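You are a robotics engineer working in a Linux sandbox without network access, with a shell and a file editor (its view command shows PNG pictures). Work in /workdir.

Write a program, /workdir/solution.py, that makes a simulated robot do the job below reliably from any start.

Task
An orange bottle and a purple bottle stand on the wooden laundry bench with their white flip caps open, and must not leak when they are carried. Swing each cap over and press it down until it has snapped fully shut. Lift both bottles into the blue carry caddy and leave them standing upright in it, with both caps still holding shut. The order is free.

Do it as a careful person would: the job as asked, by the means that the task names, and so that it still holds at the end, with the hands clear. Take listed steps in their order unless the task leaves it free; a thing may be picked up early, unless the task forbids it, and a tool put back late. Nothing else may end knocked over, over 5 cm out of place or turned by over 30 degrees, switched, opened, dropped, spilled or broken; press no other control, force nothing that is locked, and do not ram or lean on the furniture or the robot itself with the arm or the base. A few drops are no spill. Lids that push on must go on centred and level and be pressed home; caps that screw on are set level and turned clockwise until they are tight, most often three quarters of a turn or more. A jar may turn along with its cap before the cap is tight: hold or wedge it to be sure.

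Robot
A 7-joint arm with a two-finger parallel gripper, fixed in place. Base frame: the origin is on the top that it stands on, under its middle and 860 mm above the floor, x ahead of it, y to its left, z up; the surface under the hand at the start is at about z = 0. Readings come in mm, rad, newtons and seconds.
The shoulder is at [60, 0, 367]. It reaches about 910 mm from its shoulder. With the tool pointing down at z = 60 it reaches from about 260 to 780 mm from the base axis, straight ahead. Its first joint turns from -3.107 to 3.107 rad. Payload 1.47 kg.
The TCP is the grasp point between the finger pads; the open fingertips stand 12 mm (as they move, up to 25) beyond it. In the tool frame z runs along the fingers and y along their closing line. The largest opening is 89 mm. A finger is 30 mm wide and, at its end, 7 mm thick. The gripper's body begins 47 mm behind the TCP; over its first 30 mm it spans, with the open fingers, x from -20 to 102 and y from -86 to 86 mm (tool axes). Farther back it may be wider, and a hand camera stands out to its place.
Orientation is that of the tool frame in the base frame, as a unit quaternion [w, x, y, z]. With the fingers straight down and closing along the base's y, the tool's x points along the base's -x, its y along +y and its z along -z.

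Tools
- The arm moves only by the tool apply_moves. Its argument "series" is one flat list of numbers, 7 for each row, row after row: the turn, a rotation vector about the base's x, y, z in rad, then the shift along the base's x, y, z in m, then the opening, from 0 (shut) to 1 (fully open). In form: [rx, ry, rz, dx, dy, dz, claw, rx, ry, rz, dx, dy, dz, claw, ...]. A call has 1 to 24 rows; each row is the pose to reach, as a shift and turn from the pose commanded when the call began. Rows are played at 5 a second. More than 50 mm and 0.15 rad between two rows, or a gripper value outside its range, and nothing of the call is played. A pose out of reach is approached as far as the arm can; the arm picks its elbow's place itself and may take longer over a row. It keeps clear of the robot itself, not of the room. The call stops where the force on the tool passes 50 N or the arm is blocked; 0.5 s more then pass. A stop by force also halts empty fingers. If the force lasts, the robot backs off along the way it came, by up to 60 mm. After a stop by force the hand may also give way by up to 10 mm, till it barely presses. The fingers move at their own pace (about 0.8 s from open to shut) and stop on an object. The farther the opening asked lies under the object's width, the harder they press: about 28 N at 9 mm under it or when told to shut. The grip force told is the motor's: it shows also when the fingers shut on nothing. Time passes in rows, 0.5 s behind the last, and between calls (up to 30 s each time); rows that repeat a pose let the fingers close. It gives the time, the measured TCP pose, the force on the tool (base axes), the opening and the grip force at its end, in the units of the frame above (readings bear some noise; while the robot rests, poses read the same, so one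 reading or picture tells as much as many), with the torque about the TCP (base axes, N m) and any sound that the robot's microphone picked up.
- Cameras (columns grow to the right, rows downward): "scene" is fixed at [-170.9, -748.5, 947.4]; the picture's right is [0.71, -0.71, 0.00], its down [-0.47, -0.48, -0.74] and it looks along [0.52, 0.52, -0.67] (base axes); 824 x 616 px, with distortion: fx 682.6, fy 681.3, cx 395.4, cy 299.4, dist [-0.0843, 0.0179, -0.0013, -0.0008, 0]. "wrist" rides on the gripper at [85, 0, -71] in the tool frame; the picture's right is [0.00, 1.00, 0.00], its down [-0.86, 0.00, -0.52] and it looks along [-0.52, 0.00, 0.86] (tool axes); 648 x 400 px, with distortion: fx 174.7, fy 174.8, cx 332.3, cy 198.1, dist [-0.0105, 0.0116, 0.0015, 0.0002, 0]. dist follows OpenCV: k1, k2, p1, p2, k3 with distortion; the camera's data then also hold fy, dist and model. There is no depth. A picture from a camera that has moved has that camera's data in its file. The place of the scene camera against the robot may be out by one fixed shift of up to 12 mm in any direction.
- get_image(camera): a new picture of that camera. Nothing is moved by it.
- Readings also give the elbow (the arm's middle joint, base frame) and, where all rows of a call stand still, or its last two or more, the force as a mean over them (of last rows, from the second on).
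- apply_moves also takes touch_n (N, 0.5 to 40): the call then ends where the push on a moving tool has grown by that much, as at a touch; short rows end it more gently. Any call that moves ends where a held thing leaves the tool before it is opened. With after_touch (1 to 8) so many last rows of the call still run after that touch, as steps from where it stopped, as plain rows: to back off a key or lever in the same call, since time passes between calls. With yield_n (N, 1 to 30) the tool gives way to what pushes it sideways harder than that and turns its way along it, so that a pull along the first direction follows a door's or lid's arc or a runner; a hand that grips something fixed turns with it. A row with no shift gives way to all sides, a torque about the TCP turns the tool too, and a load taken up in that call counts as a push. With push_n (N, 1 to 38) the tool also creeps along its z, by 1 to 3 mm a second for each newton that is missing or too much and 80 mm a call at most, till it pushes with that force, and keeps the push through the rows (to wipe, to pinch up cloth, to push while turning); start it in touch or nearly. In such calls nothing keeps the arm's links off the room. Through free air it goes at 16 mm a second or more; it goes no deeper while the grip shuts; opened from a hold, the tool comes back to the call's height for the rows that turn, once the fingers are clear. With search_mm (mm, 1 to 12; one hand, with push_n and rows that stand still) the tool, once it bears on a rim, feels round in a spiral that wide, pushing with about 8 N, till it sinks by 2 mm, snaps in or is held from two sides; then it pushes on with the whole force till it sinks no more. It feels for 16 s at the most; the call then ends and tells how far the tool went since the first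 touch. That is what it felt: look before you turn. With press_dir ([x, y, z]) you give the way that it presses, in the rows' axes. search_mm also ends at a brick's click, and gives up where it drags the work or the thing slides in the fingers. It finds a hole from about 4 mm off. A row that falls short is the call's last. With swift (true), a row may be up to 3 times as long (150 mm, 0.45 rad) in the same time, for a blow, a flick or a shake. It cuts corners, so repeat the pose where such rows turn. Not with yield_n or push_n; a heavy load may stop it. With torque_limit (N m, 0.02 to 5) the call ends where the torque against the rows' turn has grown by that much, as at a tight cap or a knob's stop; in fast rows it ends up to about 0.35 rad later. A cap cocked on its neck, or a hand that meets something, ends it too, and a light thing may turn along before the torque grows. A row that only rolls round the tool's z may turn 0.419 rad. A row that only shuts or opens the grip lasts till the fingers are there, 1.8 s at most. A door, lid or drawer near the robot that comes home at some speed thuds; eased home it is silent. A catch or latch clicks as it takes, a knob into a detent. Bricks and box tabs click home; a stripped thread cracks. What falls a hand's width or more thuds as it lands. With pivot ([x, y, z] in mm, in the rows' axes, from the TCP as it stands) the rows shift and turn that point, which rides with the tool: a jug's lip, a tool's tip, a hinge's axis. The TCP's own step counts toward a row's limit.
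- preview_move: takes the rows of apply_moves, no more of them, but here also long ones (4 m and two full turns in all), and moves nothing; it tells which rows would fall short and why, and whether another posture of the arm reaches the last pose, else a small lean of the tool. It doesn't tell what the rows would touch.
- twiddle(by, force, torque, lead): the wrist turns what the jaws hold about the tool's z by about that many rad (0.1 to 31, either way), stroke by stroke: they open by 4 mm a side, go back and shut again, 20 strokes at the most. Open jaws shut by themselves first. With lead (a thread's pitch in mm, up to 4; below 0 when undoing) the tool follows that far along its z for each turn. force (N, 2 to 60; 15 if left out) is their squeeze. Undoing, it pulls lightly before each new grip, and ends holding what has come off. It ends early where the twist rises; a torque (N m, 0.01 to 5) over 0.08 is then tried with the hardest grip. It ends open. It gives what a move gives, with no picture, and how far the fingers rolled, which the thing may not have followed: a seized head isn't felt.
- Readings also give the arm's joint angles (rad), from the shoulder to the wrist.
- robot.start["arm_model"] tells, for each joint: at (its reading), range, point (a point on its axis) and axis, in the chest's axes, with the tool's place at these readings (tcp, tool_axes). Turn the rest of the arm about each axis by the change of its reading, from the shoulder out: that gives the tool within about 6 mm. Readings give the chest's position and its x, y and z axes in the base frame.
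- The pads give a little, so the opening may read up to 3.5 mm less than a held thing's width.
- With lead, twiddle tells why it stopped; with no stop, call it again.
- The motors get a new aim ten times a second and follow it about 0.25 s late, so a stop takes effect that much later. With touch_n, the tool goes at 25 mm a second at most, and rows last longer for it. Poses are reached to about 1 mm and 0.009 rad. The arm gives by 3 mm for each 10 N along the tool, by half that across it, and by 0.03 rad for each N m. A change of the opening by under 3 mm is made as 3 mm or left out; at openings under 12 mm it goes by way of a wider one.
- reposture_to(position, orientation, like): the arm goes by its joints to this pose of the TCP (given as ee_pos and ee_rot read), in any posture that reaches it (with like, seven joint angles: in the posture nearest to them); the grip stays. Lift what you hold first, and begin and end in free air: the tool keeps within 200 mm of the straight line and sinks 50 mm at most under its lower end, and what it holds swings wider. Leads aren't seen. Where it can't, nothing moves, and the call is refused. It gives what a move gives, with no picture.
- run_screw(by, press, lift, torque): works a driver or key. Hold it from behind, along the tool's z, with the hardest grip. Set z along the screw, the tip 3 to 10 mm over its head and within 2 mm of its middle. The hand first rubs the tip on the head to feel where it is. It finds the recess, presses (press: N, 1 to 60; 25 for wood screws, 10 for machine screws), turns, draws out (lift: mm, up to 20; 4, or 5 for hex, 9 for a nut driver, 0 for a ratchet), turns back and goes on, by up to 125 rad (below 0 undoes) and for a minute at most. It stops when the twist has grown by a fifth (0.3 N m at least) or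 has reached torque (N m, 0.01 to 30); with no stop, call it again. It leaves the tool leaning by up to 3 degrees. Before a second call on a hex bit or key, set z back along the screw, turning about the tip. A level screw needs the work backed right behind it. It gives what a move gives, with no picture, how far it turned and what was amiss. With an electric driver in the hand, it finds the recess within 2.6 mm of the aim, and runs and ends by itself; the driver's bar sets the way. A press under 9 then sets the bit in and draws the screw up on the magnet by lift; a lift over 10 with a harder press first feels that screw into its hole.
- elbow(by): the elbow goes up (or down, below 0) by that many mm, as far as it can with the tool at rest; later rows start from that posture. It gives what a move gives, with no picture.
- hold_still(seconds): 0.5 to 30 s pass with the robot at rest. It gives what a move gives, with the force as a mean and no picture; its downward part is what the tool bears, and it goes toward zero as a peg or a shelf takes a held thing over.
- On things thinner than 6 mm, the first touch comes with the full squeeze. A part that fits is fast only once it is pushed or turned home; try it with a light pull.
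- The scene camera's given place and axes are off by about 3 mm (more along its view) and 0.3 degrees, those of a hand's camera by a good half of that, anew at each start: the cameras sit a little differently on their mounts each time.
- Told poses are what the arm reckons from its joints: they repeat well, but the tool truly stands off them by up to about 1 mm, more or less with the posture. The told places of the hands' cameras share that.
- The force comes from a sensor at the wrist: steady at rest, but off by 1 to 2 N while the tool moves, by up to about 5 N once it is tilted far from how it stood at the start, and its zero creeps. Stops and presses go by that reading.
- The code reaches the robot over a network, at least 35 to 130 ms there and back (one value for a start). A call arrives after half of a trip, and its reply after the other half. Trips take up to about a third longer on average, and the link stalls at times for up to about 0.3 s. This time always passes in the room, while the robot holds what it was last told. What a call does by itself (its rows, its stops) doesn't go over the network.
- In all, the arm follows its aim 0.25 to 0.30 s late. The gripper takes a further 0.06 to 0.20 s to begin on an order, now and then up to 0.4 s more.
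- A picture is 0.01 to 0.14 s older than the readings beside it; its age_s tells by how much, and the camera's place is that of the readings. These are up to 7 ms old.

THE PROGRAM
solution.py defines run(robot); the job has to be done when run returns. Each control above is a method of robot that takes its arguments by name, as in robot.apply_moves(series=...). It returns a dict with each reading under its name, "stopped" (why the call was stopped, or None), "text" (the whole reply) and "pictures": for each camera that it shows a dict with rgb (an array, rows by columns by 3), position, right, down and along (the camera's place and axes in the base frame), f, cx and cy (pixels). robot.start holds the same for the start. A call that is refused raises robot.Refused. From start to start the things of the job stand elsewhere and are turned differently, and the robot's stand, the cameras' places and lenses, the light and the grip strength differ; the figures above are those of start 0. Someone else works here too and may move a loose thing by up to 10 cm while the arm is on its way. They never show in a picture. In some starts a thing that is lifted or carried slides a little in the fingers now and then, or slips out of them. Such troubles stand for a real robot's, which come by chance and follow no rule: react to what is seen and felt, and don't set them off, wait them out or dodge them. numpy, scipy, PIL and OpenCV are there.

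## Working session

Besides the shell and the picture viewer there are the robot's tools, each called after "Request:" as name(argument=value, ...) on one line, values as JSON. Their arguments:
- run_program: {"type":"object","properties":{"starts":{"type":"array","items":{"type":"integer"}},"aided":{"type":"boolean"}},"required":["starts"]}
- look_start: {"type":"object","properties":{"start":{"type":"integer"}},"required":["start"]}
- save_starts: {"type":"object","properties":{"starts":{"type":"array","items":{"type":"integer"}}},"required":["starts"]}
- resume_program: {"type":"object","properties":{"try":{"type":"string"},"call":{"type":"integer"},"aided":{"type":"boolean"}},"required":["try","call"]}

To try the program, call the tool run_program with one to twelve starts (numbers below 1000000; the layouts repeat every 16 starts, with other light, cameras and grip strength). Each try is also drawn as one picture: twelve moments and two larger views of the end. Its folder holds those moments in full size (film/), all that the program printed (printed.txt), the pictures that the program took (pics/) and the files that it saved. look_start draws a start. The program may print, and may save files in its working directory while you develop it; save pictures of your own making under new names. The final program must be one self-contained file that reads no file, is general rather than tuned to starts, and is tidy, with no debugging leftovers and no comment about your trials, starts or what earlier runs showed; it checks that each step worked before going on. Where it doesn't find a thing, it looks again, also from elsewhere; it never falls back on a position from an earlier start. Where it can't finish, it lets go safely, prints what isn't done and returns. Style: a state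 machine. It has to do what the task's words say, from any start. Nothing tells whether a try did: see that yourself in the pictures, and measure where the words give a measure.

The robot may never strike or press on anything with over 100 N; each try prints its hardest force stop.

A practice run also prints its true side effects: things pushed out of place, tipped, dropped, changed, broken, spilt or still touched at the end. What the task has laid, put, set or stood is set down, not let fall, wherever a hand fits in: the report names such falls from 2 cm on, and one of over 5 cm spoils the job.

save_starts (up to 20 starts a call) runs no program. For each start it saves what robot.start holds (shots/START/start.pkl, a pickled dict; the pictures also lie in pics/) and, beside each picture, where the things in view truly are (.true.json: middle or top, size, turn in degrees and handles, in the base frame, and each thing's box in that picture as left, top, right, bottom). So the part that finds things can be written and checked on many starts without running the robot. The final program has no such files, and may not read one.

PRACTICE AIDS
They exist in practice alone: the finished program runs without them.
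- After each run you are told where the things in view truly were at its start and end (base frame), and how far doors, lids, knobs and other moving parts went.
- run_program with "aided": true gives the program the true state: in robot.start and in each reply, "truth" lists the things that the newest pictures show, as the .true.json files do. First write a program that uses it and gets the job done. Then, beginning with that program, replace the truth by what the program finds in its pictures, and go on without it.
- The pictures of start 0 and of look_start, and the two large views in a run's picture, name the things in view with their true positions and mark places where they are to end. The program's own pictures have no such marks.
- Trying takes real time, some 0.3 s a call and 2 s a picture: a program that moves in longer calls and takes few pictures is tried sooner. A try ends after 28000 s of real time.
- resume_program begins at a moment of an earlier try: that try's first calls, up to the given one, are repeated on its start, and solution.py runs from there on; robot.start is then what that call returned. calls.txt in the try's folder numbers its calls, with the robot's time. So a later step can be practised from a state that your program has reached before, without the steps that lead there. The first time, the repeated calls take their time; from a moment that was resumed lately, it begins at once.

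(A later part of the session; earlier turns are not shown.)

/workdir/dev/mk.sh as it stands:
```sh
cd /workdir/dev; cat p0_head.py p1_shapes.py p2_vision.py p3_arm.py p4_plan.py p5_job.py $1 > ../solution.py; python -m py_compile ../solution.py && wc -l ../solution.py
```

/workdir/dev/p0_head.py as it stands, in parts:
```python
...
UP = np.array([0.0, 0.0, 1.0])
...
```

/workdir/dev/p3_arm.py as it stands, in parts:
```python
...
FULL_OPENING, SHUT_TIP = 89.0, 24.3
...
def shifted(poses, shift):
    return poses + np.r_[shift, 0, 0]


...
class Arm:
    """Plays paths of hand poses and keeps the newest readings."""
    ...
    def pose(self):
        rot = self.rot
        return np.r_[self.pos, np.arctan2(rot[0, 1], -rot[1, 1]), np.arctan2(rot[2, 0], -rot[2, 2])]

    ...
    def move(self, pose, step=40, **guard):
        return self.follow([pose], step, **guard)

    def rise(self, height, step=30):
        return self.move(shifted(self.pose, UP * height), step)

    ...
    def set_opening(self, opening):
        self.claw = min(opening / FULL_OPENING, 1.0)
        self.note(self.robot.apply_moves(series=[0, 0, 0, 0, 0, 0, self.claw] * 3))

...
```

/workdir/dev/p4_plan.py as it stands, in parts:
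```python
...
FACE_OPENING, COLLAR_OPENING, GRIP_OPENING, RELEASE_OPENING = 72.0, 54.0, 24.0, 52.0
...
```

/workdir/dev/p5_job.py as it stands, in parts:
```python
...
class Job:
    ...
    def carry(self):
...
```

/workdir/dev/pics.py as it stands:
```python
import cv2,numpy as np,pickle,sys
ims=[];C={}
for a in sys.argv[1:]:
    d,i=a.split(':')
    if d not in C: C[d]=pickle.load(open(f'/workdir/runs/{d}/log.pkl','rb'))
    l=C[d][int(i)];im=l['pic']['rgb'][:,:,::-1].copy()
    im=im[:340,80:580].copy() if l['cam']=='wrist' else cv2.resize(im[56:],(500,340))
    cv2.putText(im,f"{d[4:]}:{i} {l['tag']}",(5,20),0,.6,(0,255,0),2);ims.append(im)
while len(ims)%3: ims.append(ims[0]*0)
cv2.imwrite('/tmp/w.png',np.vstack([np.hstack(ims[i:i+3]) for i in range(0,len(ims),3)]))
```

```bash
cd /workdir/dev; export OPENBLAS_NUM_THREADS=1; python pics.py 019_start29:11 019_start29:15 019_start29:16 019_start29:17 019_start29:19 019_start29:20; python - <<'E'
import pickle,numpy as np
np.set_printoptions(precision=1,suppress=True,linewidth=200)
L=pickle.load(open('/workdir/runs/019_start29/log.pkl','rb'))
for i in (11,15,16,19,20):
    l=L[i];print(i,l['tag'],l['p'],l['opening']);print(np.round(l['R'],2).tolist())
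    for k,t in l['truth'].items():
        if 'brush rinse' in k or 'caddy' in k: print('   ',k,{a:b for a,b in t.items() if a not in('name','box')})
E
```

```text
11 carry [793.8  10.5 262.6] 40.0
[[0.66, -0.65, 0.39], [-0.56, -0.76, -0.33], [0.51, 0.0, -0.86]]
    brush rinse flip cap {'centre': [320.0, 22.0, 126.0], 'handles': [[308.0, 37.0, 127.0]], 'moves': 'turns', 'axis': [0.8, 0.6, 0.0], 'pivot': [330.0, 9.0, 122.0], 'now': -0.0, 'shut_open': [0.0, 150.0]}
    carry caddy {'centre': [901.0, -47.0, 105.0], 'size': [360.0, 260.0, 210.0], 'yaw': -175.0, 'tilt': 0, 'foot_top_z': [0.0, 210.0], 'handles': [[901.0, -47.0, 198.0]]}
    brush rinse bottle {'centre': [320.0, 22.0, 61.0], 'size': [68.0, 40.0, 122.0], 'yaw': -143.0, 'tilt': 0, 'foot_top_z': [0.0, 122.0]}
15 grip [321.4  19.  172.7] 71.9
[[0.73, 0.63, -0.26], [0.59, -0.78, -0.22], [-0.34, 0.0, -0.94]]
    brush rinse flip cap {'centre': [320.0, 22.0, 126.0], 'handles': [[308.0, 37.0, 127.0]], 'moves': 'turns', 'axis': [0.8, 0.6, 0.0], 'pivot': [330.0, 9.0, 122.0], 'now': -0.0, 'shut_open': [0.0, 150.0]}
    carry caddy {'centre': [901.0, -47.0, 105.0], 'size': [360.0, 260.0, 210.0], 'yaw': -175.0, 'tilt': 0, 'foot_top_z': [0.0, 210.0], 'handles': [[901.0, -47.0, 198.0]]}
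    brush rinse bottle {'centre': [320.0, 22.0, 61.0], 'size': [68.0, 40.0, 122.0], 'yaw': -143.0, 'tilt': 0, 'foot_top_z': [0.0, 122.0]}
16 carry [ 792.5 -125.1  251.3] 33.6
[[-0.6, -0.76, 0.22], [-0.72, 0.64, 0.26], [-0.34, -0.01, -0.94]]
    brush rinse flip cap {'centre': [806.0, -109.0, 253.0], 'handles': [[822.0, -119.0, 255.0]], 'moves': 'turns', 'axis': [-0.53, -0.85, 0.04], 'pivot': [792.0, -100.0, 248.0], 'now': -0.0, 'shut_open': [0.0, 150.0]}
    carry caddy {'centre': [901.0, -47.0, 105.0], 'size': [360.0, 260.0, 210.0], 'yaw': -175.0, 'tilt': 0, 'foot_top_z': [0.0, 210.0], 'handles': [[901.0, -47.0, 198.0]]}
    brush rinse bottle {'centre': [807.0, -112.0, 188.0], 'size': [68.0, 40.0, 122.0], 'yaw': 58.0, 'tilt': 3, 'foot_top_z': [125.0, 251.0]}
19 grip [307.6   7.8 172.8] 71.9
[[0.61, 0.76, 0.22], [0.71, -0.65, 0.26], [0.34, 0.0, -0.94]]
    brush rinse flip cap {'centre': [306.0, 11.0, 126.0], 'handles': [[292.0, 23.0, 127.0]], 'moves': 'turns', 'axis': [0.66, 0.76, 0.0], 'pivot': [319.0, 0.0, 122.0], 'now': -0.0, 'shut_open': [0.0, 150.0]}
    carry caddy {'centre': [901.0, -47.0, 105.0], 'size': [360.0, 260.0, 210.0], 'yaw': -175.0, 'tilt': 0, 'foot_top_z': [0.0, 210.0], 'handles': [[901.0, -47.0, 198.0]]}
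    brush rinse bottle {'centre': [306.0, 11.0, 61.0], 'size': [68.0, 40.0, 122.0], 'yaw': -131.0, 'tilt': 0, 'foot_top_z': [0.0, 122.0]}
20 carry [ 792.9 -125.5  250.4] 30.4
[[0.61, 0.77, 0.22], [0.72, -0.64, 0.26], [0.34, -0.0, -0.94]]
    brush rinse flip cap {'centre': [779.0, -143.0, 248.0], 'handles': [[764.0, -132.0, 252.0]], 'moves': 'turns', 'axis': [0.58, 0.82, -0.01], 'pivot': [792.0, -152.0, 242.0], 'now': 20.7, 'shut_open': [0.0, 150.0]}
    carry caddy {'centre': [901.0, -47.0, 105.0], 'size': [360.0, 260.0, 210.0], 'yaw': -175.0, 'tilt': 0, 'foot_top_z': [0.0, 210.0], 'handles': [[901.0, -47.0, 198.0]]}
    brush rinse bottle {'centre': [790.0, -151.0, 179.0], 'size': [68.0, 40.0, 122.0], 'yaw': -125.0, 'tilt': 13, 'foot_top_z': [114.0, 243.0]}
```

View /tmp/w.png

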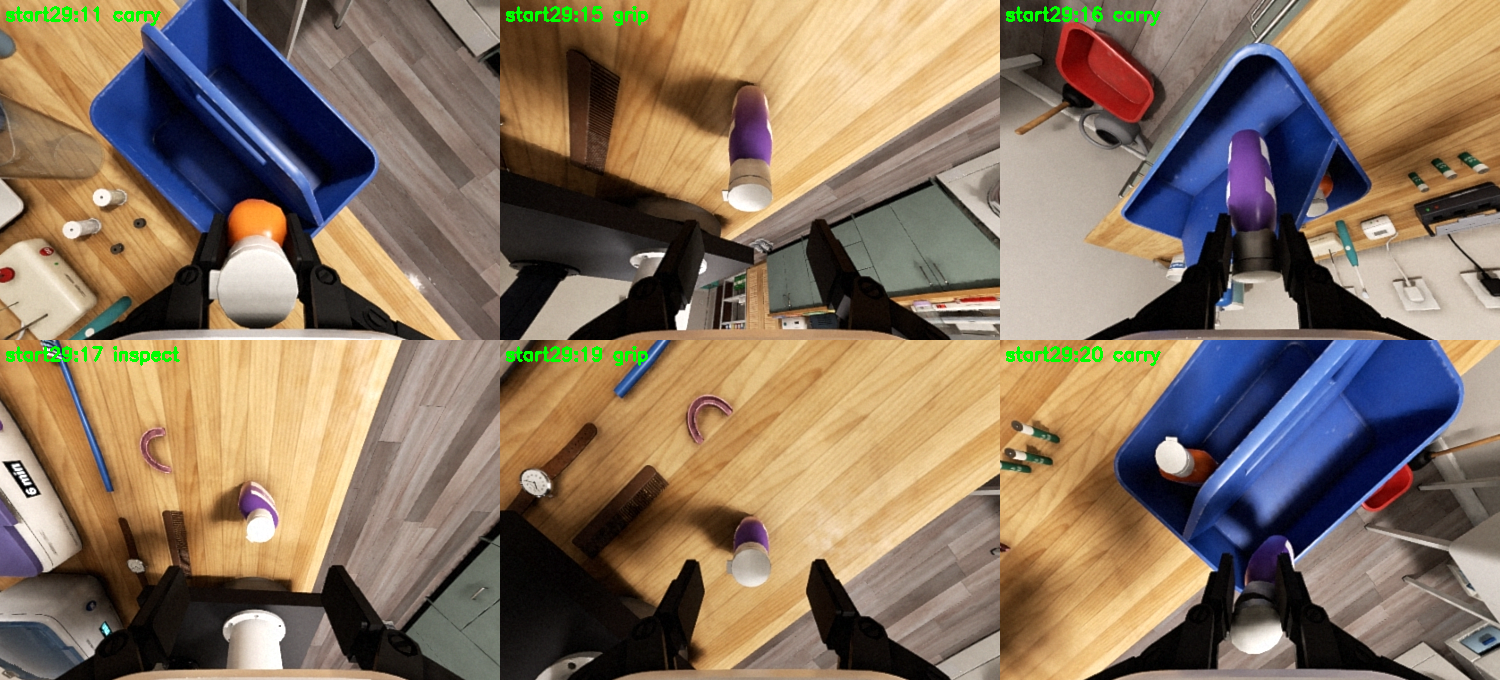

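```bash
cd /workdir/dev; cat p2_vision.py; cat ld.py; ls ../runs | tr '\n' ' '
```

```text
# ---------------------------------------------------------------- seeing

ON_EDGE, ON_BODY, ON_CAP, ON_LABEL = (tuple(row) for row in np.eye(4))
EDGE_WEIGHT = 5.0
ON_FACE, ON_SIDE = np.pi / 2, 0.0       # rolls of a bottle that has tipped over


def ramp(value, low, high):
    return np.clip((value - low) / (high - low), 0, 1)


def closed(image, width):
    """The image with its dark gaps of less than this many pixels filled."""
    width = int(width) // 2 * 2 + 1
    return cv2.morphologyEx(image, cv2.MORPH_CLOSE, np.ones((width, width), np.uint8))


class View:
    """An undistorted picture with, for each colour, how much every pixel looks like it (0 to 1)."""

    def __init__(self, picture, on_hand):
        self.on_hand = on_hand
        self.origin = np.asarray(picture["position"], float)
        self.axes = np.array([picture["right"], picture["down"], picture["along"]], float)
        self.focal = np.array([picture["f"], picture.get("fy", picture["f"])])
        self.centre = np.array([picture["cx"], picture["cy"]])
        matrix = np.r_[np.c_[np.diag(self.focal), self.centre], [[0, 0, 1]]]
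        rgb = cv2.undistort(np.ascontiguousarray(picture["rgb"]), matrix,
                            np.asarray(picture.get("dist", np.zeros(5)), float))
        rgb = cv2.GaussianBlur(rgb.astype(np.float32), (0, 0), 0.7)
        if on_hand:
            rgb[int(self.centre[1] + 0.72 * self.focal[1]):] = 0     # the gripper's white housing
        r, g, b = np.moveaxis(rgb, 2, 0)
        bright, spread = rgb.max(2), np.ptp(rgb, axis=2)
        red, blue = np.log((r + 8) / (g + 8)), np.log((b + 8) / (g + 8))
        warm = np.log((r + 40) ** 2 / ((g + 40) * (b + 40)))
        wood = warm[(warm > 0.45) & (warm < 1.4) & (blue < -0.25) & (bright > 90)]
        warm -= max(np.median(wood) - 0.7, 0) * 0.7 if wood.size > 2000 else 0
        slope = np.hypot(*(cv2.Sobel(np.log(rgb + 30), cv2.CV_32F, *d) / 8 for d in ((1, 0), (0, 1)))).max(2)
        self.edges = slope / (slope + 0.08)
        self.lit = ramp(bright, 14, 30)
        bench = ramp(warm, 1.7, 1.4) * ramp(-blue, 0.16, 0.25) * ramp(red, 0.03, 0.09) * ramp(bright, 35, 60)
        self.bench = cv2.erode(cv2.blur(bench, (3, 3)), np.ones((9, 9), np.uint8))
        self.colours = {
            "orange": ramp(warm, 1.1, 1.4) * ramp(-blue, 0.15, 0.4),
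            "purple": ramp(red, 0.18, 0.36) * ramp(blue, 0.2, 0.4),
            "blue": ramp(red, 0.2, 0.05) * ramp(blue, 0.2, 0.4),
            "white": ramp(spread, 65, 40) * ramp(spread / (bright + 1), 0.38, 0.26) * ramp(bright, 60, 110),
        }

    def project(self, points):
        local = (points - self.origin) @ self.axes.T
        return local[..., :2] / np.maximum(local[..., 2:], 8) * self.focal + self.centre

    def at_height(self, pixel, z):
        ray = np.r_[(pixel - self.centre) / self.focal, 1] @ self.axes
        return self.origin + ray * (z - self.origin[2]) / min(ray[2], -1e-3)

    def scale(self, point):
        """Pixels to the millimetre at a point."""
        return self.focal[0] / max((point - self.origin) @ self.axes[2], 40)

    def bare(self, points):
        """How surely the bench shows through each point, so that nothing can be there."""
        last = np.array(self.lit.shape[::-1]) - 1
        pixels = self.project(points)
        columns, rows = np.moveaxis(np.clip(pixels, 0, last).astype(int), -1, 0)
        return self.bench[rows, columns] * ((pixels >= 0) & (pixels <= last)).all(-1)

    def blobs(self, colour, z, least_area, most_area):
        """Where at height z the patches of a colour lie whose area (square mm) is in range."""
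        mask = closed((self.colours[colour] * self.lit > 0.5).astype(np.uint8), 5)
        _, _, stats, centroids = cv2.connectedComponentsWithStats(mask)
        found = []
        for index in 1 + np.argsort(-stats[1:, cv2.CC_STAT_AREA])[:12]:
            point = self.at_height(centroids[index], z)
            area = stats[index, cv2.CC_STAT_AREA] / self.scale(point) ** 2
            if least_area < area < most_area and point[0] > -150 and np.hypot(*point[:2]) < 1250:
                found.append(point)
        return found[:5]


class Window:
    """The part of a view round one place, in which drawn silhouettes are scored."""

    def __init__(self, view, middle, radius, size, layers):
        self.view = view
        reach = np.array(list(itertools.product((-1, 1), repeat=3))) * radius
        corners = np.clip(view.project(middle + reach), 0, view.lit.shape[::-1])
        self.corner, extent = corners.min(0), np.ptp(corners, axis=0) + 2
        self.zoom = size / np.sqrt(extent.prod())
        warp = np.c_[np.eye(2), -self.corner] * self.zoom
        layers = np.dstack([(view.edges - 0.3) * np.float32(EDGE_WEIGHT * self.zoom), *layers])
        self.evidence = cv2.warpAffine(layers, warp, tuple((extent * self.zoom).astype(int) + 1))
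        self.canvas = np.zeros_like(self.evidence)

    def score(self, parts):
        """Evidence, in pixels of the view, under convex parts that are painted far to near."""
        self.canvas[:] = 0
        for points, paint in parts:
            pixels = np.clip((self.view.project(points) - self.corner) * self.zoom, -2e4, 2e4)
            hull = cv2.convexHull((pixels * 16).astype(np.int32))
            cv2.fillConvexPoly(self.canvas, hull, paint, shift=4)
            if paint is not ON_LABEL:
                cv2.polylines(self.canvas, [hull], True, ON_EDGE, shift=4)
        return float(np.vdot(self.canvas, self.evidence)) / self.zoom ** 2

    def area(self):
        return float(self.canvas.sum()) / self.zoom ** 2

    def overflow(self):
        """Share of the band round the last silhouette that has the thing's colour too."""
        inside = (self.canvas.sum(2) > 0).astype(np.uint8)
        width = int(np.sqrt(inside.sum()) / 4) * 2 + 3
        band = cv2.dilate(inside, np.ones((width, width), np.uint8)) > inside
        return float((self.evidence[band, 1] > 0.3).mean()) if band.any() else 1.0


def climb(score, start, steps, halvings):
    """Compass search for a maximum; a step of zero holds that value fixed."""
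    best, values, steps = score(start), np.array(start, float), np.array(steps, float)
    for _ in range(halvings + 1):
        for _ in range(12):
            before = best
            for index, sign in itertools.product(np.flatnonzero(steps), (1, -1)):
                trial = values.copy()
                trial[index] += sign * steps[index]
                value = score(trial)
                if value > best:
                    best, values = value, trial
            if best == before:
                break
        steps /= 2
    return best, values


@dataclass
class Sighting:
    pos: np.ndarray
    rot: np.ndarray
    match: float        # evidence for each pixel of the silhouette
    total: float = 0.0
    flap: float = 0.0

    def middle(self, bottle):
        return self.pos + self.rot[:, 2] * bottle.height / 2

    def offset(self, thing, points):
        """The farthest that these points of a known thing's own frame have moved over the bench."""
        return np.linalg.norm((points @ (self.rot - thing.rot).T + self.pos - thing.pos)[:, :2], axis=1).max()


class BottleFit:
    """Fits a bottle's outline, given as [x, y of its middle, floor, yaw, tip, roll, flap], to views."""

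    def __init__(self, bottle, views, near=None):
        self.bottle = bottle
        middle, radius = (bottle.middle, 90) if near is None else (near, 130)
        self.windows = [Window(view, middle, np.array([radius, radius, 100]), 230, self.evidence(view, middle))
                        for view in views]

    def evidence(self, view, middle):
        """How well each pixel suits the body, the cap and the label."""
        colour, white, blue = (view.colours[name] for name in (self.bottle.colour, "white", "blue"))
        scale = view.scale(middle + UP * 40)
        backdrop = ramp(cv2.blur(white, (int(100 * scale),) * 2), 0.35, 0.6)        # floor, wall or robot
        glossy = closed(colour, 24 * scale) * (1 - blue)                            # highlights filled in
        shaded = closed(blue * view.lit, 130 * scale) * (1 - np.max(list(view.colours.values()), axis=0))
        body = np.max([colour - 0.7 * (1 - colour) * (1 - 0.6 * np.maximum(white, blue)),
                       1.2 * glossy - 0.7, 1.2 * shaded - 0.7], axis=0)
        cap = (1.3 - backdrop) * white - 0.3 - 0.7 * np.maximum(colour, blue)
        label = 1.4 * closed(np.maximum(colour, white * (0.8 - 0.55 * backdrop)), 7) - 0.4
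        return [layer * view.lit for layer in (body, cap, np.maximum(body, label))]

    def frame(self, values):
        x, y, floor, yaw, tip, roll, _ = values
        c, s, half = np.cos(tip), np.sin(tip), self.bottle.height / 2
        rot = about_z(yaw) @ np.array([[c, 0, s], [0, 1, 0], [-s, 0, c]]) @ about_z(roll)
        return np.array([x - half * rot[0, 2], y - half * rot[1, 2], floor - (self.bottle.body @ rot[2]).min()]), rot

    def score(self, values):
        tip, roll, flap = values[4:]
        at_rest = tip == 0 or rad(15 if roll == ON_FACE else 25) < tip < rad(100)
        if not (at_rest and 0 <= flap <= rad(150)):
            return -np.inf
        bottle, (pos, rot) = self.bottle, self.frame(values)
        cap = [(bottle.collar, ON_CAP), (bottle.lid(values[6]), ON_CAP)]
        total = 0.0
        for window in self.windows:
            _, aside, above = (window.view.origin - pos) @ rot
            body = [(bottle.body, ON_BODY)]
            if abs(aside) > HALF_DEPTH:
                body.append((bottle.label * [1, np.sign(aside), 1], ON_LABEL))
            parts = body + cap if above > bottle.height - COLLAR_HEIGHT else cap[::-1] + body
            total += window.score([(points @ rot.T + pos, paint) for points, paint in parts])
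        return total

    def best(self, seeds, steps):
        rough = [climb(self.score, seed, np.array(steps) * [1, 1, 0, 0, 0, 0, 0], 1) for seed in seeds]
        rough.sort(key=lambda fit: -fit[0])
        score, values = max((climb(self.score, seed, np.array(steps) / 2, 3) for _, seed in rough[:4]),
                            key=lambda fit: fit[0])
        self.score(values)
        match = score / (sum(w.area() for w in self.windows) + 1) - 2 * min(w.overflow() for w in self.windows)
        return Sighting(*self.frame(values), match, score, values[6])

    def standing(self, point, floor):
        free = not self.bottle.snapped
        seeds = [np.array([*point[:2], floor, yaw, 0, 0, flap])
                 for flap in ((0, rad(70)) if free else (0,)) for yaw in np.arange(8) * np.pi / 4]
        return self.best(seeds, [8, 8, 0, 0.4, 0, 0, 0.4 * free])

    def tipped(self, point, floor, tips):
        seeds = [np.array([*point[:2], floor, yaw, tip, roll, 0])
                 for tip in tips for roll in (ON_FACE, ON_SIDE) for yaw in np.arange(12) * np.pi / 6]
        return self.best(seeds, [12, 12, 0, 0.3, 0.2 * (len(tips) > 1), 0, 0])

    def as_known(self):
        """The best fit close to where the bottle is thought to be."""
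        bottle = self.bottle
        if bottle.upright:
            seed = np.array([*bottle.pos, bottle.yaw, 0, 0, bottle.flap])
            return self.best([seed], [6, 6, 0, 0.3, 0, 0, 0.2 * (not bottle.snapped)])
        depth = len(self.windows) - 1
        yaw, tip, _ = Rotation.from_matrix(bottle.rot).as_euler("ZYZ")
        seeds = [np.array([*bottle.middle[:2], 0, yaw, tip, roll, 0]) for roll in (ON_FACE, ON_SIDE)]
        return self.best(seeds, [8, 8, 6 * depth, 0.2, 0.15 * depth, 0, 0])

    def flap_stands_open(self):
        """Whether a raised flap, hinged on either side, explains the views clearly better than a shut one."""
        def score(turn, flap):
            return self.score(np.array([*self.bottle.pos, self.bottle.yaw + turn, 0, 0, flap]))

        shut = score(0, 0)
        return max(score(turn, rad(flap)) for turn in (0, np.pi) for flap in (40, 70, 100)) > 1.05 * shut


def fit_caddy(view, seeds):
    """The best sighting of the caddy that is reached from seeds [x, y, yaw]."""
    colours = view.colours
    in_front = np.maximum(colours["orange"], colours["purple"])
    if not view.on_hand:
        in_front = np.maximum(in_front, colours["white"])       # the arm
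    evidence = (colours["blue"] - 1 + np.maximum(colours["blue"], in_front)) * view.lit
    window = Window(view, np.r_[seeds[0][:2], 100], np.array([320, 320, 110]), 380, [evidence])

    def score(values):
        rot, pos = about_z(values[2]), np.r_[values[:2], 0]
        return window.score([(points @ rot.T + pos, ON_BODY) for points in (Caddy.TUB, Caddy.DIVIDER)])

    _, values = max((climb(score, seed, [24, 24, 0.16], 1) for seed in seeds), key=lambda fit: fit[0])
    _, values = climb(score, values, [6, 6, 0.04], 3)
    return Sighting(np.r_[values[:2], 0], about_z(values[2]), score(values) / (window.area() + 1))


def find_caddy(views):
    sightings = [fit_caddy(view, [np.r_[point[:2], yaw] for yaw in np.arange(4) * np.pi / 4])
                 for view in views for point in view.blobs("blue", 90, 30000, 250000)]
    return max((seen for seen in sightings if seen.match > 0.45), key=lambda seen: seen.match, default=None)


def find_bottle(bottle, view, caddy):
    """The places where the view may show the bottle, standing, leaning or lying, the likeliest first."""
    fits = []
    for point in view.blobs(bottle.colour, 65, 200, 16000):
        fit = BottleFit(bottle, [view], point)
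        floor = Caddy.FLOOR * caddy.contains(point)
        fits += [fit.standing(point, floor), fit.tipped(point, floor, rad([28, 50])),
                 fit.tipped(view.at_height(view.project(point), HALF_DEPTH), floor, [np.pi / 2])]
    sightings = []
    for seen in sorted(fits, key=lambda seen: -seen.total):
        if all(np.linalg.norm(seen.middle(bottle) - other.middle(bottle)) > 110 for other in sightings):
            sightings.append(seen)
    return sorted(sightings, key=lambda seen: -seen.match)


import sys,time,os;sys.path.insert(0,'/workdir/dev');from vis import start,overlay;from data import *
exec(''.join(open(f'/workdir/dev/{n}.py').read() for n in ('p0_head','p1_shapes','p2_vision','p3_arm','p4_plan')))
np.set_printoptions(precision=2,suppress=True,linewidth=200);cv2.setNumThreads(1)
def false(v):
    c=v.colours;im=sum(c[n][...,None]*np.array(k) for n,k in (('orange',(0,128,255)),('purple',(255,0,200)),('blue',(200,80,0)),('white',(255,255,255))))
    return np.clip((im+30)*v.lit[...,None],0,255).astype(np.uint8)
def yawof(R): return np.arctan2(R[1,0],R[0,0])
002_start8 003_start3 004_start0 004_start10 004_start5 004_start7 005_start10 005_start5 006_start0 006_start1 006_start11 006_start13 006_start2 006_start4 006_start7 006_start9 007_start12 007_start3 008_start1 008_start14 008_start15 008_start20 008_start23 008_start5 008_start6 008_start8 009_start6 009_start8 010_start0 010_start2 010_start23 010_start4 010_start5 010_start7 011_start5 012_start5 013_start5 014_start21 014_start5 015_start5 016_start10 016_start11 016_start13 016_start16 016_start18 016_start9 017_start10 017_start11 017_start13 017_start16 017_start2 017_start7 018_start17 018_start19 018_start22 019_start24 019_start25 019_start26 019_start27 019_start28 019_start29 019_start37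 019_start39 
```

```bash
cd /workdir/dev; export OPENBLAS_NUM_THREADS=1; cat > e3.py <<'E'
import pickle,glob,numpy as np
np.set_printoptions(precision=1,suppress=True,linewidth=200)
N={'orange':'collar gel','purple':'brush rinse'};H={'orange':132,'purple':122}
out=[]
for f in sorted(glob.glob('/workdir/runs/*/log.pkl')):
    try: L=pickle.load(open(f,'rb'))
    except Exception as e: continue
    if not isinstance(L,list): continue
    for i,l in enumerate(L):
        if not isinstance(l,dict) or l.get('tag')!='carry' or l.get('cam')!='wrist': continue
        w=l['who'];T=l['truth'].get(N[w]+' bottle');C=l['truth'].get(N[w]+' flip cap')
        if not T or not C: continue
        c=np.array(T['centre']);p=np.array(C['pivot']);cc=np.array(C['centre'])
        if np.linalg.norm(c-l['p'])>120: continue
        out.append((f.split('/')[3],i,l))
        ax=(cc-c)/np.linalg.norm(cc-c);top=c+ax*H[w]/2
        d=top-l['p']-[0,0,24];lean=np.degrees(np.arctan2(l['R'][2,0],-l['R'][2,2]))
        h=np.array([-l['R'][1,1],l['R'][0,1],0])
        print(f.split('/')[3],i,w,'open',l['opening'],'lean %.0f'%lean,'ahead %.0f aside %.0f up %.0f'%(d@h,d@l['R'][:,1],d[2]),'tilt',T['tilt'],'flap',C['now'])
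pickle.dump(out,open('/tmp/carry.pkl','wb'))
E
python e3.py
```

```text
007_start12 11 orange open 40.0 lean -20 ahead 1 aside -0 up 0 tilt 0 flap -0.0
007_start12 16 purple open 39.7 lean -10 ahead 2 aside -1 up -0 tilt 0 flap -0.0
007_start3 11 orange open 40.1 lean -20 ahead 0 aside -0 up -0 tilt 1 flap -0.0
007_start3 16 purple open 39.1 lean -10 ahead 0 aside 0 up 0 tilt 0 flap -0.0
008_start1 24 purple open 39.6 lean -10 ahead 3 aside -0 up -0 tilt 0 flap -0.0
008_start14 11 orange open 40.0 lean 30 ahead -2 aside 0 up 0 tilt 0 flap -0.0
008_start14 16 purple open 39.6 lean -20 ahead -2 aside 0 up 0 tilt 0 flap -0.0
008_start15 11 orange open 40.0 lean -20 ahead 3 aside -0 up -3 tilt 1 flap -0.0
008_start15 16 purple open 39.7 lean -20 ahead 1 aside -0 up -0 tilt 0 flap -0.0
008_start20 11 orange open 40.0 lean 10 ahead 2 aside -0 up -8 tilt 0 flap -0.0
008_start20 34 purple open 39.6 lean 40 ahead -0 aside -1 up -0 tilt 0 flap -0.0
008_start23 119 purple open 39.9 lean 30 ahead -3 aside 0 up -0 tilt 0 flap -0.0
008_start5 19 orange open 40.0 lean 30 ahead -1 aside 1 up 0 tilt 1 flap -0.0
008_start6 11 orange open 40.0 lean -20 ahead 0 aside 1 up 0 tilt 1 flap -0.0
008_start6 16 purple open 39.6 lean -20 ahead 1 aside 0 up 0 tilt 0 flap -0.0
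008_start8 11 orange open 40.0 lean -20 ahead 1 aside -1 up -1 tilt 1 flap -0.0
008_start8 16 purple open 39.2 lean -20 ahead -0 aside -0 up -1 tilt 1 flap -0.0
009_start6 46 orange open 40.0 lean -20 ahead 1 aside 0 up 1 tilt 0 flap -0.0
009_start6 51 purple open 39.6 lean -20 ahead -1 aside 0 up -1 tilt 0 flap -0.0
009_start8 56 orange open 40.0 lean -20 ahead 2 aside -0 up 0 tilt 0 flap -0.0
009_start8 61 purple open 39.6 lean -20 ahead 0 aside 1 up -0 tilt 0 flap -0.0
010_start0 11 orange open 40.1 lean -20 ahead 1 aside -0 up -0 tilt 0 flap -0.0
010_start0 16 purple open 38.9 lean -10 ahead 1 aside 0 up -1 tilt 0 flap -0.0
010_start2 11 orange open 40.0 lean -20 ahead 1 aside 0 up 0 tilt 1 flap -0.0
010_start2 16 purple open 40.0 lean -20 ahead 1 aside 1 up 0 tilt 0 flap -0.0
010_start23 11 orange open 39.9 lean -20 ahead 3 aside 2 up -0 tilt 1 flap -0.0
010_start23 16 purple open 39.9 lean 30 ahead 0 aside -1 up 0 tilt 1 flap -0.0
010_start4 11 orange open 39.9 lean 10 ahead -0 aside 1 up -1 tilt 0 flap -0.0
010_start4 16 purple open 39.3 lean 40 ahead -2 aside -1 up 0 tilt 0 flap -0.0
010_start5 11 orange open 40.0 lean 30 ahead -1 aside 1 up -6 tilt 0 flap -0.0
010_start7 13 orange open 40.0 lean -20 ahead 1 aside 0 up -1 tilt 0 flap -0.0
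010_start7 18 purple open 40.0 lean 30 ahead 1 aside -0 up 0 tilt 0 flap -0.0
014_start21 11 orange open 39.9 lean -21 ahead 0 aside -0 up -1 tilt 0 flap -0.0
014_start21 16 purple open 39.9 lean 30 ahead -0 aside -0 up 0 tilt 0 flap -0.0
014_start5 11 orange open 40.0 lean -20 ahead -3 aside -1 up -5 tilt 1 flap -0.0
014_start5 16 purple open 40.0 lean 30 ahead -1 aside 1 up 1 tilt 0 flap -0.0
015_start5 13 purple open 39.6 lean 41 ahead 0 aside 1 up -1 tilt 0 flap -0.0
018_start17 11 orange open 33.9 lean -0 ahead 1 aside -0 up -31 tilt 1 flap 0.2
018_start17 16 purple open 33.9 lean -0 ahead -1 aside 0 up -31 tilt 0 flap 0.9
018_start19 13 orange open 33.7 lean -0 ahead 2 aside 0 up -31 tilt 0 flap 0.3
018_start22 25 orange open 33.6 lean 0 ahead 1 aside -0 up -31 tilt 1 flap 0.1
018_start22 30 purple open 33.9 lean 0 ahead -1 aside 0 up -32 tilt 2 flap 0.7
019_start24 11 orange open 39.9 lean -20 ahead 1 aside 1 up 0 tilt 1 flap -0.0
019_start24 16 purple open 39.9 lean -20 ahead 1 aside 1 up -1 tilt 0 flap -0.0
019_start25 12 purple open 40.0 lean -20 ahead 0 aside 0 up 1 tilt 1 flap -0.0
019_start25 17 orange open 40.0 lean -21 ahead 2 aside 0 up -0 tilt 0 flap -0.0
019_start26 12 purple open 39.6 lean -20 ahead -3 aside 1 up 0 tilt 0 flap -0.0
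019_start26 19 orange open 40.0 lean -20 ahead -1 aside -1 up -1 tilt 1 flap -0.0
019_start27 12 purple open 39.7 lean -10 ahead 3 aside -1 up 0 tilt 0 flap -0.0
019_start27 17 orange open 40.0 lean -20 ahead 3 aside 0 up 0 tilt 0 flap -0.0
019_start28 12 purple open 38.9 lean -10 ahead -0 aside -1 up -0 tilt 0 flap -0.0
019_start28 17 orange open 40.0 lean 30 ahead -0 aside 0 up 1 tilt 0 flap -0.0
019_start29 11 orange open 40.0 lean 30 ahead -2 aside 1 up -1 tilt 0 flap -0.0
019_start29 16 purple open 33.6 lean -20 ahead -21 aside 0 up -26 tilt 3 flap -0.0
019_start29 20 purple open 30.4 lean 20 ahead -22 aside 2 up -36 tilt 13 flap 20.7
019_start37 12 purple open 40.0 lean 30 ahead -1 aside 1 up -1 tilt 0 flap -0.0
019_start37 17 orange open 40.0 lean -20 ahead 0 aside -1 up 1 tilt 0 flap -0.0
019_start39 12 purple open 39.6 lean -20 ahead 1 aside 1 up -1 tilt 0 flap -0.0
019_start39 17 orange open 40.0 lean -20 ahead -3 aside -1 up 1 tilt 1 flap -0.0
```

```bash
cd /workdir/runs/019_start29; sed -n '58,76p' calls.txt | cut -c1-220; cat printed.txt; ls film; cd /workdir/dev; cat probe.py | head -40; python - <<'E'
import json,glob
for f in ['079_wrist','088_wrist']:
    print(json.load(open('/workdir/runs/019_start29/pics/'+f+'.json')))
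E
```

```text
58 84.7 s preview_move
59 87.5 s apply_moves
60 87.5 s get_image
61 88.2 s preview_move
62 90.0 s apply_moves
63 93.4 s apply_moves
64 93.5 s get_image
65 93.7 s get_image
66 97.4 s apply_moves
67 99.2 s apply_moves
68 100.0 s preview_move
69 100.8 s apply_moves
70 104.4 s apply_moves
71 107.8 s apply_moves
72 107.9 s get_image
73 109.3 s apply_moves
74 111.6 s apply_moves
75 112.0 s preview_move
76 114.0 s apply_moves
00_0s.png
01_10s.png
02_20s.png
03_41s.png
04_60s.png
05_73s.png
06_84s.png
07_99s.png
08_120s.png
09_140s.png
10_159s.png
11_185s.png


def run(robot):
    np.set_printoptions(precision=2,suppress=True,linewidth=200)
    arm=Arm(robot)
    def say(t): print(t,np.array(arm.readings['joint angles']),np.array(arm.readings['elbow']).round())
    say('start')
    ang=rad(10)
    def P(r,z,w,l,a=0): return np.r_[SHOULDER[:2]+bearing(ang+rad(a))[:2]*r,z,ang+rad(a+w),rad(l)]
    for q in ((380,340,0,0),(680,260,0,20),(380,340,0,0),(240,260,0,0),(240,260,90,0),(240,260,90,30),(380,340,0,0),(680,260,0,20),(240,260,-90,30),(680,260,0,20),(240,260,0,0),(680,260,0,20),(380,340,0,0)):
        arm.follow(swing(arm.pose,P(*q),0),45);say(q)
    for k in range(2): arm.note(robot.hold_still(seconds=3));say('rest')
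{'position': [403.0, 84.3, 211.2], 'right': [0.6274, -0.7788, 0.0061], 'down': [-0.4913, -0.3896, 0.779], 'along': [-0.6042, -0.4917, -0.627], 'f': 174.7, 'cx': 332.3, 'cy': 198.1, 'fy': 174.8, 'dist': [-0.0105, 0.0116, 0.0015, 0.0002, 0], 'model': 'radial', 'age_s': 0.114}
{'position': [725.8, -204.3, 290.0], 'right': [-0.766, 0.6428, -0.0061], 'down': [0.4026, 0.4871, 0.775], 'along': [0.5012, 0.5911, -0.6319], 'f': 174.7, 'cx': 332.3, 'cy': 198.1, 'fy': 174.8, 'dist': [-0.0105, 0.0116, 0.0015, 0.0002, 0], 'model': 'radial', 'age_s': 0.115}
```

```bash
cd /workdir/dev; cat > probe2.py <<'E'


def run(robot):
    np.set_printoptions(precision=1,suppress=True,linewidth=200)
    arm=Arm(robot);arm.claw=GRIP_OPENING/FULL_OPENING
    def say(t):
        o=robot.get_image(camera='wrist');T={x['name']:x for x in o['truth']}
        b=T.get('brush rinse bottle');c=T.get('brush rinse flip cap')
        print(t,o['t'],'open',o['opening'],'grip',o['grip_force'],'F',o['contact_force'],'rel',b and np.array(b['centre'])-o['ee_pos'],b and b['tilt'],c and c['now'])
    say('start')
    arm.rise(26);say('lifted')
    for k in range(14):
        arm.move(shifted(arm.pose,[20,0,0]),35);say(k)
    arm.move(shifted(arm.pose,-40*UP),8,touch_n=4);say('down');arm.set_opening(80);arm.rise(80)
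E
sh mk.sh probe2.py
```

```text
1461 ../solution.py
```

Request:
resume_program(try="019_start29", call=67, aided=true)

```text
start 29: the program crashed; ended at 99 s after 1 calls; force stops 0; side effects: brush rinse is still touched; picture: runs/020_start29/film.png
truly, at the start (base frame, mm): collar gel flip cap middle [420.0, -59.0, 149.0], turned to 70.0 degrees (shut 0.0, open 150.0); brush rinse flip cap middle [326.0, 9.0, 139.0], turned to 70.0 degrees (shut 0.0, open 150.0); collar gel bottle middle [422.0, -44.0, 66.0], turned 172.0 degrees; carry caddy middle [901.0, -47.0, 105.0], turned -175.0 degrees; brush rinse bottle middle [317.0, 21.0, 61.0], turned -143.0 degrees; wall cupboard left cupboard right door middle [273.0, 341.0, 921.0], turned to 0.0 degrees (shut 0.0, open 92.0)
truly, at the end (base frame, mm): collar gel flip cap middle [791.0, 10.0, 140.0], turned to -0.0 degrees (shut 0.0, open 150.0); brush rinse flip cap middle [321.0, 20.0, 126.0], turned to -0.0 degrees (shut 0.0, open 150.0); carry caddy middle [901.0, -47.0, 105.0], turned -175.0 degrees; brush rinse bottle middle [321.0, 20.0, 61.0], turned -143.0 degrees; mouth guard middle [370.0, 180.0, 5.0], turned 0.0 degrees; comb middle [180.0, 170.0, 2.0], turned 0.0 degrees; toothbrush middle [392.0, 270.0, 9.0], turned -90.0 degrees; rechargeable battery middle [550.0, 230.0, 25.0], turned 0.0 degrees; wristwatch middle [130.0, 270.0, 5.0], turned 0.0 degrees; rechargeable battery middle [590.0, 215.0, 25.0], turned 0.0 degrees; ultraviolet steriliser start button middle [390.0, 357.0, 40.0], slid to -0.0 (shut 0.0, open 3.0); laundry bench left top drawer middle [125.0, 49.0, -201.0], slid to 0.0 (shut 0.0, open 390.0); rechargeable battery middle [630.0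, 230.0, 25.0], turned 0.0 degrees; folded glasses middle [-40.0, 220.0, 21.0], turned 0.0 degrees; ultraviolet steriliser lid middle [300.0, 439.0, 88.0], turned to -0.0 degrees (shut 0.0, open 100.0); ultraviolet steriliser middle [300.0, 440.0, 40.0], turned 0.0 degrees
truly, parts that move: collar gel flip cap turns from 0 (shut) to 150 (open) degrees: 70 at the start, -0 to 70 on the way, -0 at the end; brush rinse flip cap turns from 0 (shut) to 150 (open) degrees: 70 at the start, -0 to 70 on the way, -0 at the end; wall cupboard left cupboard right door turns from 0 (shut) to 92 (open) degrees: 0 at the start, 0 to 0 on the way, 0 at the end; electric toothbrush head turns from 0 (shut) to 360 (open) degrees: -0 at the start, -0 to -0 on the way, -0 at the end; electric toothbrush button slides from 0 (shut) to 3 (open) mm: -0 at the start, -0 to -0 on the way, -0 at the end; ultraviolet steriliser start button slides from 0 (shut) to 3 (open) mm: -0 at the start, -0 to -0 on the way, -0 at the end; ultraviolet steriliser lid turns from 0 (shut) to 100 (open) degrees: -0 at the start, -0 to -0 on the way, -0 at the end; laundry bench left top drawer slides from 0 (shut) to 390 (open) mm: 0 at the start, 0 to 0 on the way, 0 at the end
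Traceback (most recent call last):
  File "solution.py", line 1457, in run
    say('start')
    ~~~^^^^^^^^^
  File "solution.py", line 1456, in say
    print(t,o['t'],'open',o['opening'],'grip',o['grip_force'],'F',o['contact_force'],'rel',b and np.array(b['centre'])-o['ee_pos'],b and b['tilt'],c and c['now'])
            ~^^^^^
KeyError: 't'
```

```bash
cd /workdir/dev; sed -i "s/print(t,o\['t'\],'open',o\['opening'\],'grip',o\['grip_force'\],'F',o\['contact_force'\],'rel',b and np.array(b\['centre'\])-o\['ee_pos'\]/r=arm.readings;print(t,r['t'],'open',r['opening'],'grip',r['grip_force'],'F',r['contact_force'],'rel',b and np.array(b['centre'])-r['ee_pos']/" probe2.py; sh mk.sh probe2.py
```

```text
1461 ../solution.py
```

Request:
resume_program(try="019_start29", call=67, aided=true)

```text
start 29: the program ran to its end; ended at 118 s after 35 calls; force stops 0; side effects: none; picture: runs/021_start29/film.png
truly, at the start (base frame, mm): collar gel flip cap middle [420.0, -59.0, 149.0], turned to 70.0 degrees (shut 0.0, open 150.0); brush rinse flip cap middle [326.0, 9.0, 139.0], turned to 70.0 degrees (shut 0.0, open 150.0); collar gel bottle middle [422.0, -44.0, 66.0], turned 172.0 degrees; carry caddy middle [901.0, -47.0, 105.0], turned -175.0 degrees; brush rinse bottle middle [317.0, 21.0, 61.0], turned -143.0 degrees; wall cupboard left cupboard right door middle [273.0, 341.0, 921.0], turned to 0.0 degrees (shut 0.0, open 92.0)
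truly, at the end (base frame, mm): collar gel flip cap middle [791.0, 10.0, 140.0], turned to -0.0 degrees (shut 0.0, open 150.0); brush rinse flip cap middle [603.0, 17.0, 126.0], turned to -0.0 degrees (shut 0.0, open 150.0); carry caddy middle [901.0, -47.0, 105.0], turned -175.0 degrees; brush rinse bottle middle [603.0, 17.0, 61.0], turned -141.0 degrees; rechargeable battery middle [590.0, 215.0, 25.0], turned 0.0 degrees; rechargeable battery middle [630.0, 230.0, 25.0], turned 0.0 degrees; rechargeable battery middle [550.0, 230.0, 25.0], turned 0.0 degrees; mouth guard middle [370.0, 180.0, 5.0], turned 0.0 degrees; toothbrush middle [392.0, 270.0, 9.0], turned -90.0 degrees; electric toothbrush head middle [825.0, 326.0, 205.0], turned to -0.0 degrees (shut 0.0, open 360.0); electric toothbrush button middle [825.0, 321.0, 90.0], slid to -0.0 (shut 0.0, open 3.0); laundry bench middle top drawer middle [720.0, 49.0, -201.0], slid to 0.0 (shut 0.0, open 390.0); electric toothbrush middle [825.0, 335.0, 105.0], turned 0.0 degrees; battery charger contact lid middle [570.0, 405.0, 70.0], turned to -0.0 degrees (shut 0.0, open 160.0); bobbin middle [930.0, 200.0, 6.0], turned 0.0 degrees; battery charger middle [570.0, 402.0, 36.0], turned 0.0 degrees
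truly, parts that move: collar gel flip cap turns from 0 (shut) to 150 (open) degrees: 70 at the start, -0 to 70 on the way, -0 at the end; brush rinse flip cap turns from 0 (shut) to 150 (open) degrees: 70 at the start, -0 to 70 on the way, -0 at the end; wall cupboard left cupboard right door turns from 0 (shut) to 92 (open) degrees: 0 at the start, 0 to 0 on the way, 0 at the end; ultraviolet steriliser start button slides from 0 (shut) to 3 (open) mm: -0 at the start, -0 to -0 on the way, -0 at the end; laundry bench left top drawer slides from 0 (shut) to 390 (open) mm: 0 at the start, 0 to 0 on the way, 0 at the end; ultraviolet steriliser lid turns from 0 (shut) to 100 (open) degrees: -0 at the start, -0 to -0 on the way, -0 at the end; battery charger contact lid turns from 0 (shut) to 160 (open) degrees: -0 at the start, -0 to -0 on the way, -0 at the end; laundry bench middle top drawer slides from 0 (shut) to 390 (open) mm: 0 at the start, 0 to 0 on the way, 0 at the end
start 99.2 open 39.7 grip 27.6 F [1.1, -0.1, -0.1] rel [ -1.   -1.1 -37.2] 0 -0.0
lifted 100.0 open 39.7 grip 28.5 F [0.9, -0.6, -2.2] rel [ -0.6  -1.  -36.9] 0 -0.0
0 101.1 open 39.7 grip 28.2 F [1.2, -0.3, -3.2] rel [  0.4  -0.5 -36.6] 0 -0.0
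1 102.0 open 39.7 grip 27.8 F [0.8, -0.6, -2.5] rel [ -1.1  -0.7 -37. ] 0 -0.0
2 102.9 open 39.7 grip 28.5 F [1.1, -0.5, -2.1] rel [ -0.8  -1.1 -37. ] 0 -0.0
3 103.7 open 39.7 grip 27.9 F [1.2, -0.5, -2.5] rel [ -0.9  -1.5 -36.6] 0 -0.0
4 104.7 open 39.7 grip 27.4 F [1.0, -0.6, -2.2] rel [ -1.1  -1.4 -36.6] 0 -0.0
5 105.6 open 39.7 grip 27.7 F [0.8, -0.2, -2.7] rel [ -0.2  -1.2 -37.7] 0 -0.0
6 106.5 open 39.7 grip 28.1 F [1.0, -0.6, -2.6] rel [ -1.3  -1.4 -37.2] 0 -0.0
7 107.5 open 39.7 grip 27.7 F [1.0, -0.5, -2.6] rel [ -0.9  -1.1 -37.6] 0 -0.0
8 108.5 open 39.7 grip 27.8 F [1.1, -0.6, -2.5] rel [ -0.1  -1.7 -37.5] 0 -0.0
9 109.4 open 38.3 grip 27.9 F [0.8, -0.5, -2.6] rel [ -1.3  -2.1 -39.9] 3 -0.0
10 110.2 open 38.3 grip 27.6 F [0.9, -0.2, -2.5] rel [ -1.1  -2.3 -39.7] 3 -0.0
11 111.1 open 38.3 grip 27.7 F [1.0, -0.6, -2.5] rel [ -1.   -2.  -39.2] 3 -0.0
12 112.1 open 38.3 grip 27.9 F [1.3, -0.4, -2.4] rel [ -0.9  -2.2 -39.4] 3 -0.0
13 113.1 open 38.3 grip 27.6 F [1.3, -1.2, -2.4] rel [ -1.5  -2.1 -39.7] 3 -0.0
down 115.1 open 38.3 grip 28.3 F [1.0, -0.5, -2.5] rel [ -1.3  -2.6 -39.1] 3 -0.0
```

```bash
cd /workdir/runs; cat 021_start29/printed.txt
```

```text
start 99.2 open 39.7 grip 27.6 F [1.1, -0.1, -0.1] rel [ -1.   -1.1 -37.2] 0 -0.0
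lifted 100.0 open 39.7 grip 28.5 F [0.9, -0.6, -2.2] rel [ -0.6  -1.  -36.9] 0 -0.0
0 101.1 open 39.7 grip 28.2 F [1.2, -0.3, -3.2] rel [  0.4  -0.5 -36.6] 0 -0.0
1 102.0 open 39.7 grip 27.8 F [0.8, -0.6, -2.5] rel [ -1.1  -0.7 -37. ] 0 -0.0
2 102.9 open 39.7 grip 28.5 F [1.1, -0.5, -2.1] rel [ -0.8  -1.1 -37. ] 0 -0.0
3 103.7 open 39.7 grip 27.9 F [1.2, -0.5, -2.5] rel [ -0.9  -1.5 -36.6] 0 -0.0
4 104.7 open 39.7 grip 27.4 F [1.0, -0.6, -2.2] rel [ -1.1  -1.4 -36.6] 0 -0.0
5 105.6 open 39.7 grip 27.7 F [0.8, -0.2, -2.7] rel [ -0.2  -1.2 -37.7] 0 -0.0
6 106.5 open 39.7 grip 28.1 F [1.0, -0.6, -2.6] rel [ -1.3  -1.4 -37.2] 0 -0.0
7 107.5 open 39.7 grip 27.7 F [1.0, -0.5, -2.6] rel [ -0.9  -1.1 -37.6] 0 -0.0
8 108.5 open 39.7 grip 27.8 F [1.1, -0.6, -2.5] rel [ -0.1  -1.7 -37.5] 0 -0.0
9 109.4 open 38.3 grip 27.9 F [0.8, -0.5, -2.6] rel [ -1.3  -2.1 -39.9] 3 -0.0
10 110.2 open 38.3 grip 27.6 F [0.9, -0.2, -2.5] rel [ -1.1  -2.3 -39.7] 3 -0.0
11 111.1 open 38.3 grip 27.7 F [1.0, -0.6, -2.5] rel [ -1.   -2.  -39.2] 3 -0.0
12 112.1 open 38.3 grip 27.9 F [1.3, -0.4, -2.4] rel [ -0.9  -2.2 -39.4] 3 -0.0
13 113.1 open 38.3 grip 27.6 F [1.3, -1.2, -2.4] rel [ -1.5  -2.1 -39.7] 3 -0.0
down 115.1 open 38.3 grip 28.3 F [1.0, -0.5, -2.5] rel [ -1.3  -2.6 -39.1] 3 -0.0
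```

```bash
cd /workdir/dev; cat > probe2.py <<'E'


def run(robot):
    np.set_printoptions(precision=1,suppress=True,linewidth=200)
    arm=Arm(robot);arm.claw=GRIP_OPENING/FULL_OPENING
    o=robot.get_image(camera='wrist');T={x['name']:x for x in o['truth']};robot.get_image(camera='scene')
    b=T.get('brush rinse bottle');c=T.get('brush rinse flip cap')
    r=arm.readings;print(r['t'],arm.pose[:3],np.degrees(arm.pose[3:]),'open',r['opening'],'grip',r['grip_force'],'F',r['contact_force'],'rel',b and np.array(b['centre'])-r['ee_pos'],b and b['tilt'],c and c['now'],r['text'])
E
sh mk.sh probe2.py
```

```text
1455 ../solution.py
```

Request:
resume_program(try="019_start29", call=70, aided=true)

```text
start 29: the program ran to its end; ended at 105 s after 2 calls; force stops 0; side effects: brush rinse is still touched; brush rinse cap is still touched; picture: runs/022_start29/film.png
truly, at the start (base frame, mm): collar gel flip cap middle [420.0, -59.0, 149.0], turned to 70.0 degrees (shut 0.0, open 150.0); brush rinse flip cap middle [326.0, 9.0, 139.0], turned to 70.0 degrees (shut 0.0, open 150.0); collar gel bottle middle [422.0, -44.0, 66.0], turned 172.0 degrees; carry caddy middle [901.0, -47.0, 105.0], turned -175.0 degrees; brush rinse bottle middle [317.0, 21.0, 61.0], turned -143.0 degrees; wall cupboard left cupboard right door middle [273.0, 341.0, 921.0], turned to 0.0 degrees (shut 0.0, open 92.0)
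truly, at the end (base frame, mm): collar gel flip cap middle [791.0, 10.0, 140.0], turned to -0.0 degrees (shut 0.0, open 150.0); brush rinse flip cap middle [553.0, -30.0, 126.0], turned to 0.0 degrees (shut 0.0, open 150.0); collar gel bottle middle [791.0, 10.0, 70.0], turned 137.0 degrees; carry caddy middle [901.0, -47.0, 105.0], turned -175.0 degrees; brush rinse bottle middle [553.0, -30.0, 61.0], turned 138.0 degrees; rechargeable battery middle [590.0, 215.0, 25.0], turned 0.0 degrees; rechargeable battery middle [550.0, 230.0, 25.0], turned 0.0 degrees; rechargeable battery middle [630.0, 230.0, 25.0], turned 0.0 degrees; mouth guard middle [370.0, 180.0, 5.0], turned 0.0 degrees; toothbrush middle [392.0, 270.0, 9.0], turned -90.0 degrees; laundry bench middle top drawer middle [720.0, 49.0, -201.0], slid to 0.0 (shut 0.0, open 390.0); ultraviolet steriliser start button middle [390.0, 357.0, 40.0], slid to -0.0 (shut 0.0, open 3.0); comb middle [180.0, 170.0, 2.0], turned 0.0 degrees; battery charger contact lid middle [570.0, 405.0, 70.0], turned to -0.0 degrees (shut 0.0, open 160.0)
truly, parts that move: collar gel flip cap turns from 0 (shut) to 150 (open) degrees: 70 at the start, -0 to 70 on the way, -0 at the end; brush rinse flip cap turns from 0 (shut) to 150 (open) degrees: 70 at the start, -0 to 70 on the way, 0 at the end; wall cupboard left cupboard right door turns from 0 (shut) to 92 (open) degrees: 0 at the start, 0 to 0 on the way, 0 at the end; ultraviolet steriliser start button slides from 0 (shut) to 3 (open) mm: -0 at the start, -0 to -0 on the way, -0 at the end; laundry bench left top drawer slides from 0 (shut) to 390 (open) mm: 0 at the start, 0 to 0 on the way, 0 at the end; ultraviolet steriliser lid turns from 0 (shut) to 100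 (open) degrees: -0 at the start, -0 to -0 on the way, -0 at the end; laundry bench middle top drawer slides from 0 (shut) to 390 (open) mm: 0 at the start, 0 to 0 on the way, 0 at the end; battery charger contact lid turns from 0 (shut) to 160 (open) degrees: -0 at the start, -0 to -0 on the way, -0 at the end
104.4 [557.1 -39.4 124.1] [-71.8 -19.8] open 33.6 grip 24.9 F [-0.4, -0.2, 1.1] rel [ -4.1   9.4 -63.1] 1 0.0 t: 104.4
ee_pos: [557.1, -39.4, 124.1]
ee_rot: [-0.1, 0.798, -0.578, -0.14]
contact_force: [-0.4, -0.2, 1.1]
wrist_torque: [-0.12, -0.08, -0.02]
opening: 33.6
grip_force: 24.9
joint angles: [0.586, 0.773, -0.911, 1.892, 0.976, 1.196, 0.431]
elbow: [273.1, 91.0, 553.9]
joints allow a turn about the tool's z of: [2.618, -3.84]
chest position: [-0.0, 0.0, 366.9]
chest axes: [[1.0, -0.0001, 0.0], [0.0001, 1.0, 0.0], [0.0, 0.0, 1.0]]
```

```bash
cd /workdir/runs; cat 022_start29/printed.txt; ls 022_start29/pics
```

```text
104.4 [557.1 -39.4 124.1] [-71.8 -19.8] open 33.6 grip 24.9 F [-0.4, -0.2, 1.1] rel [ -4.1   9.4 -63.1] 1 0.0 t: 104.4
ee_pos: [557.1, -39.4, 124.1]
ee_rot: [-0.1, 0.798, -0.578, -0.14]
contact_force: [-0.4, -0.2, 1.1]
wrist_torque: [-0.12, -0.08, -0.02]
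opening: 33.6
grip_force: 24.9
joint angles: [0.586, 0.773, -0.911, 1.892, 0.976, 1.196, 0.431]
elbow: [273.1, 91.0, 553.9]
joints allow a turn about the tool's z of: [2.618, -3.84]
chest position: [-0.0, 0.0, 366.9]
chest axes: [[1.0, -0.0001, 0.0], [0.0001, 1.0, 0.0], [0.0, 0.0, 1.0]]
090_wrist.json
090_wrist.png
091_scene.json
091_scene.png
```

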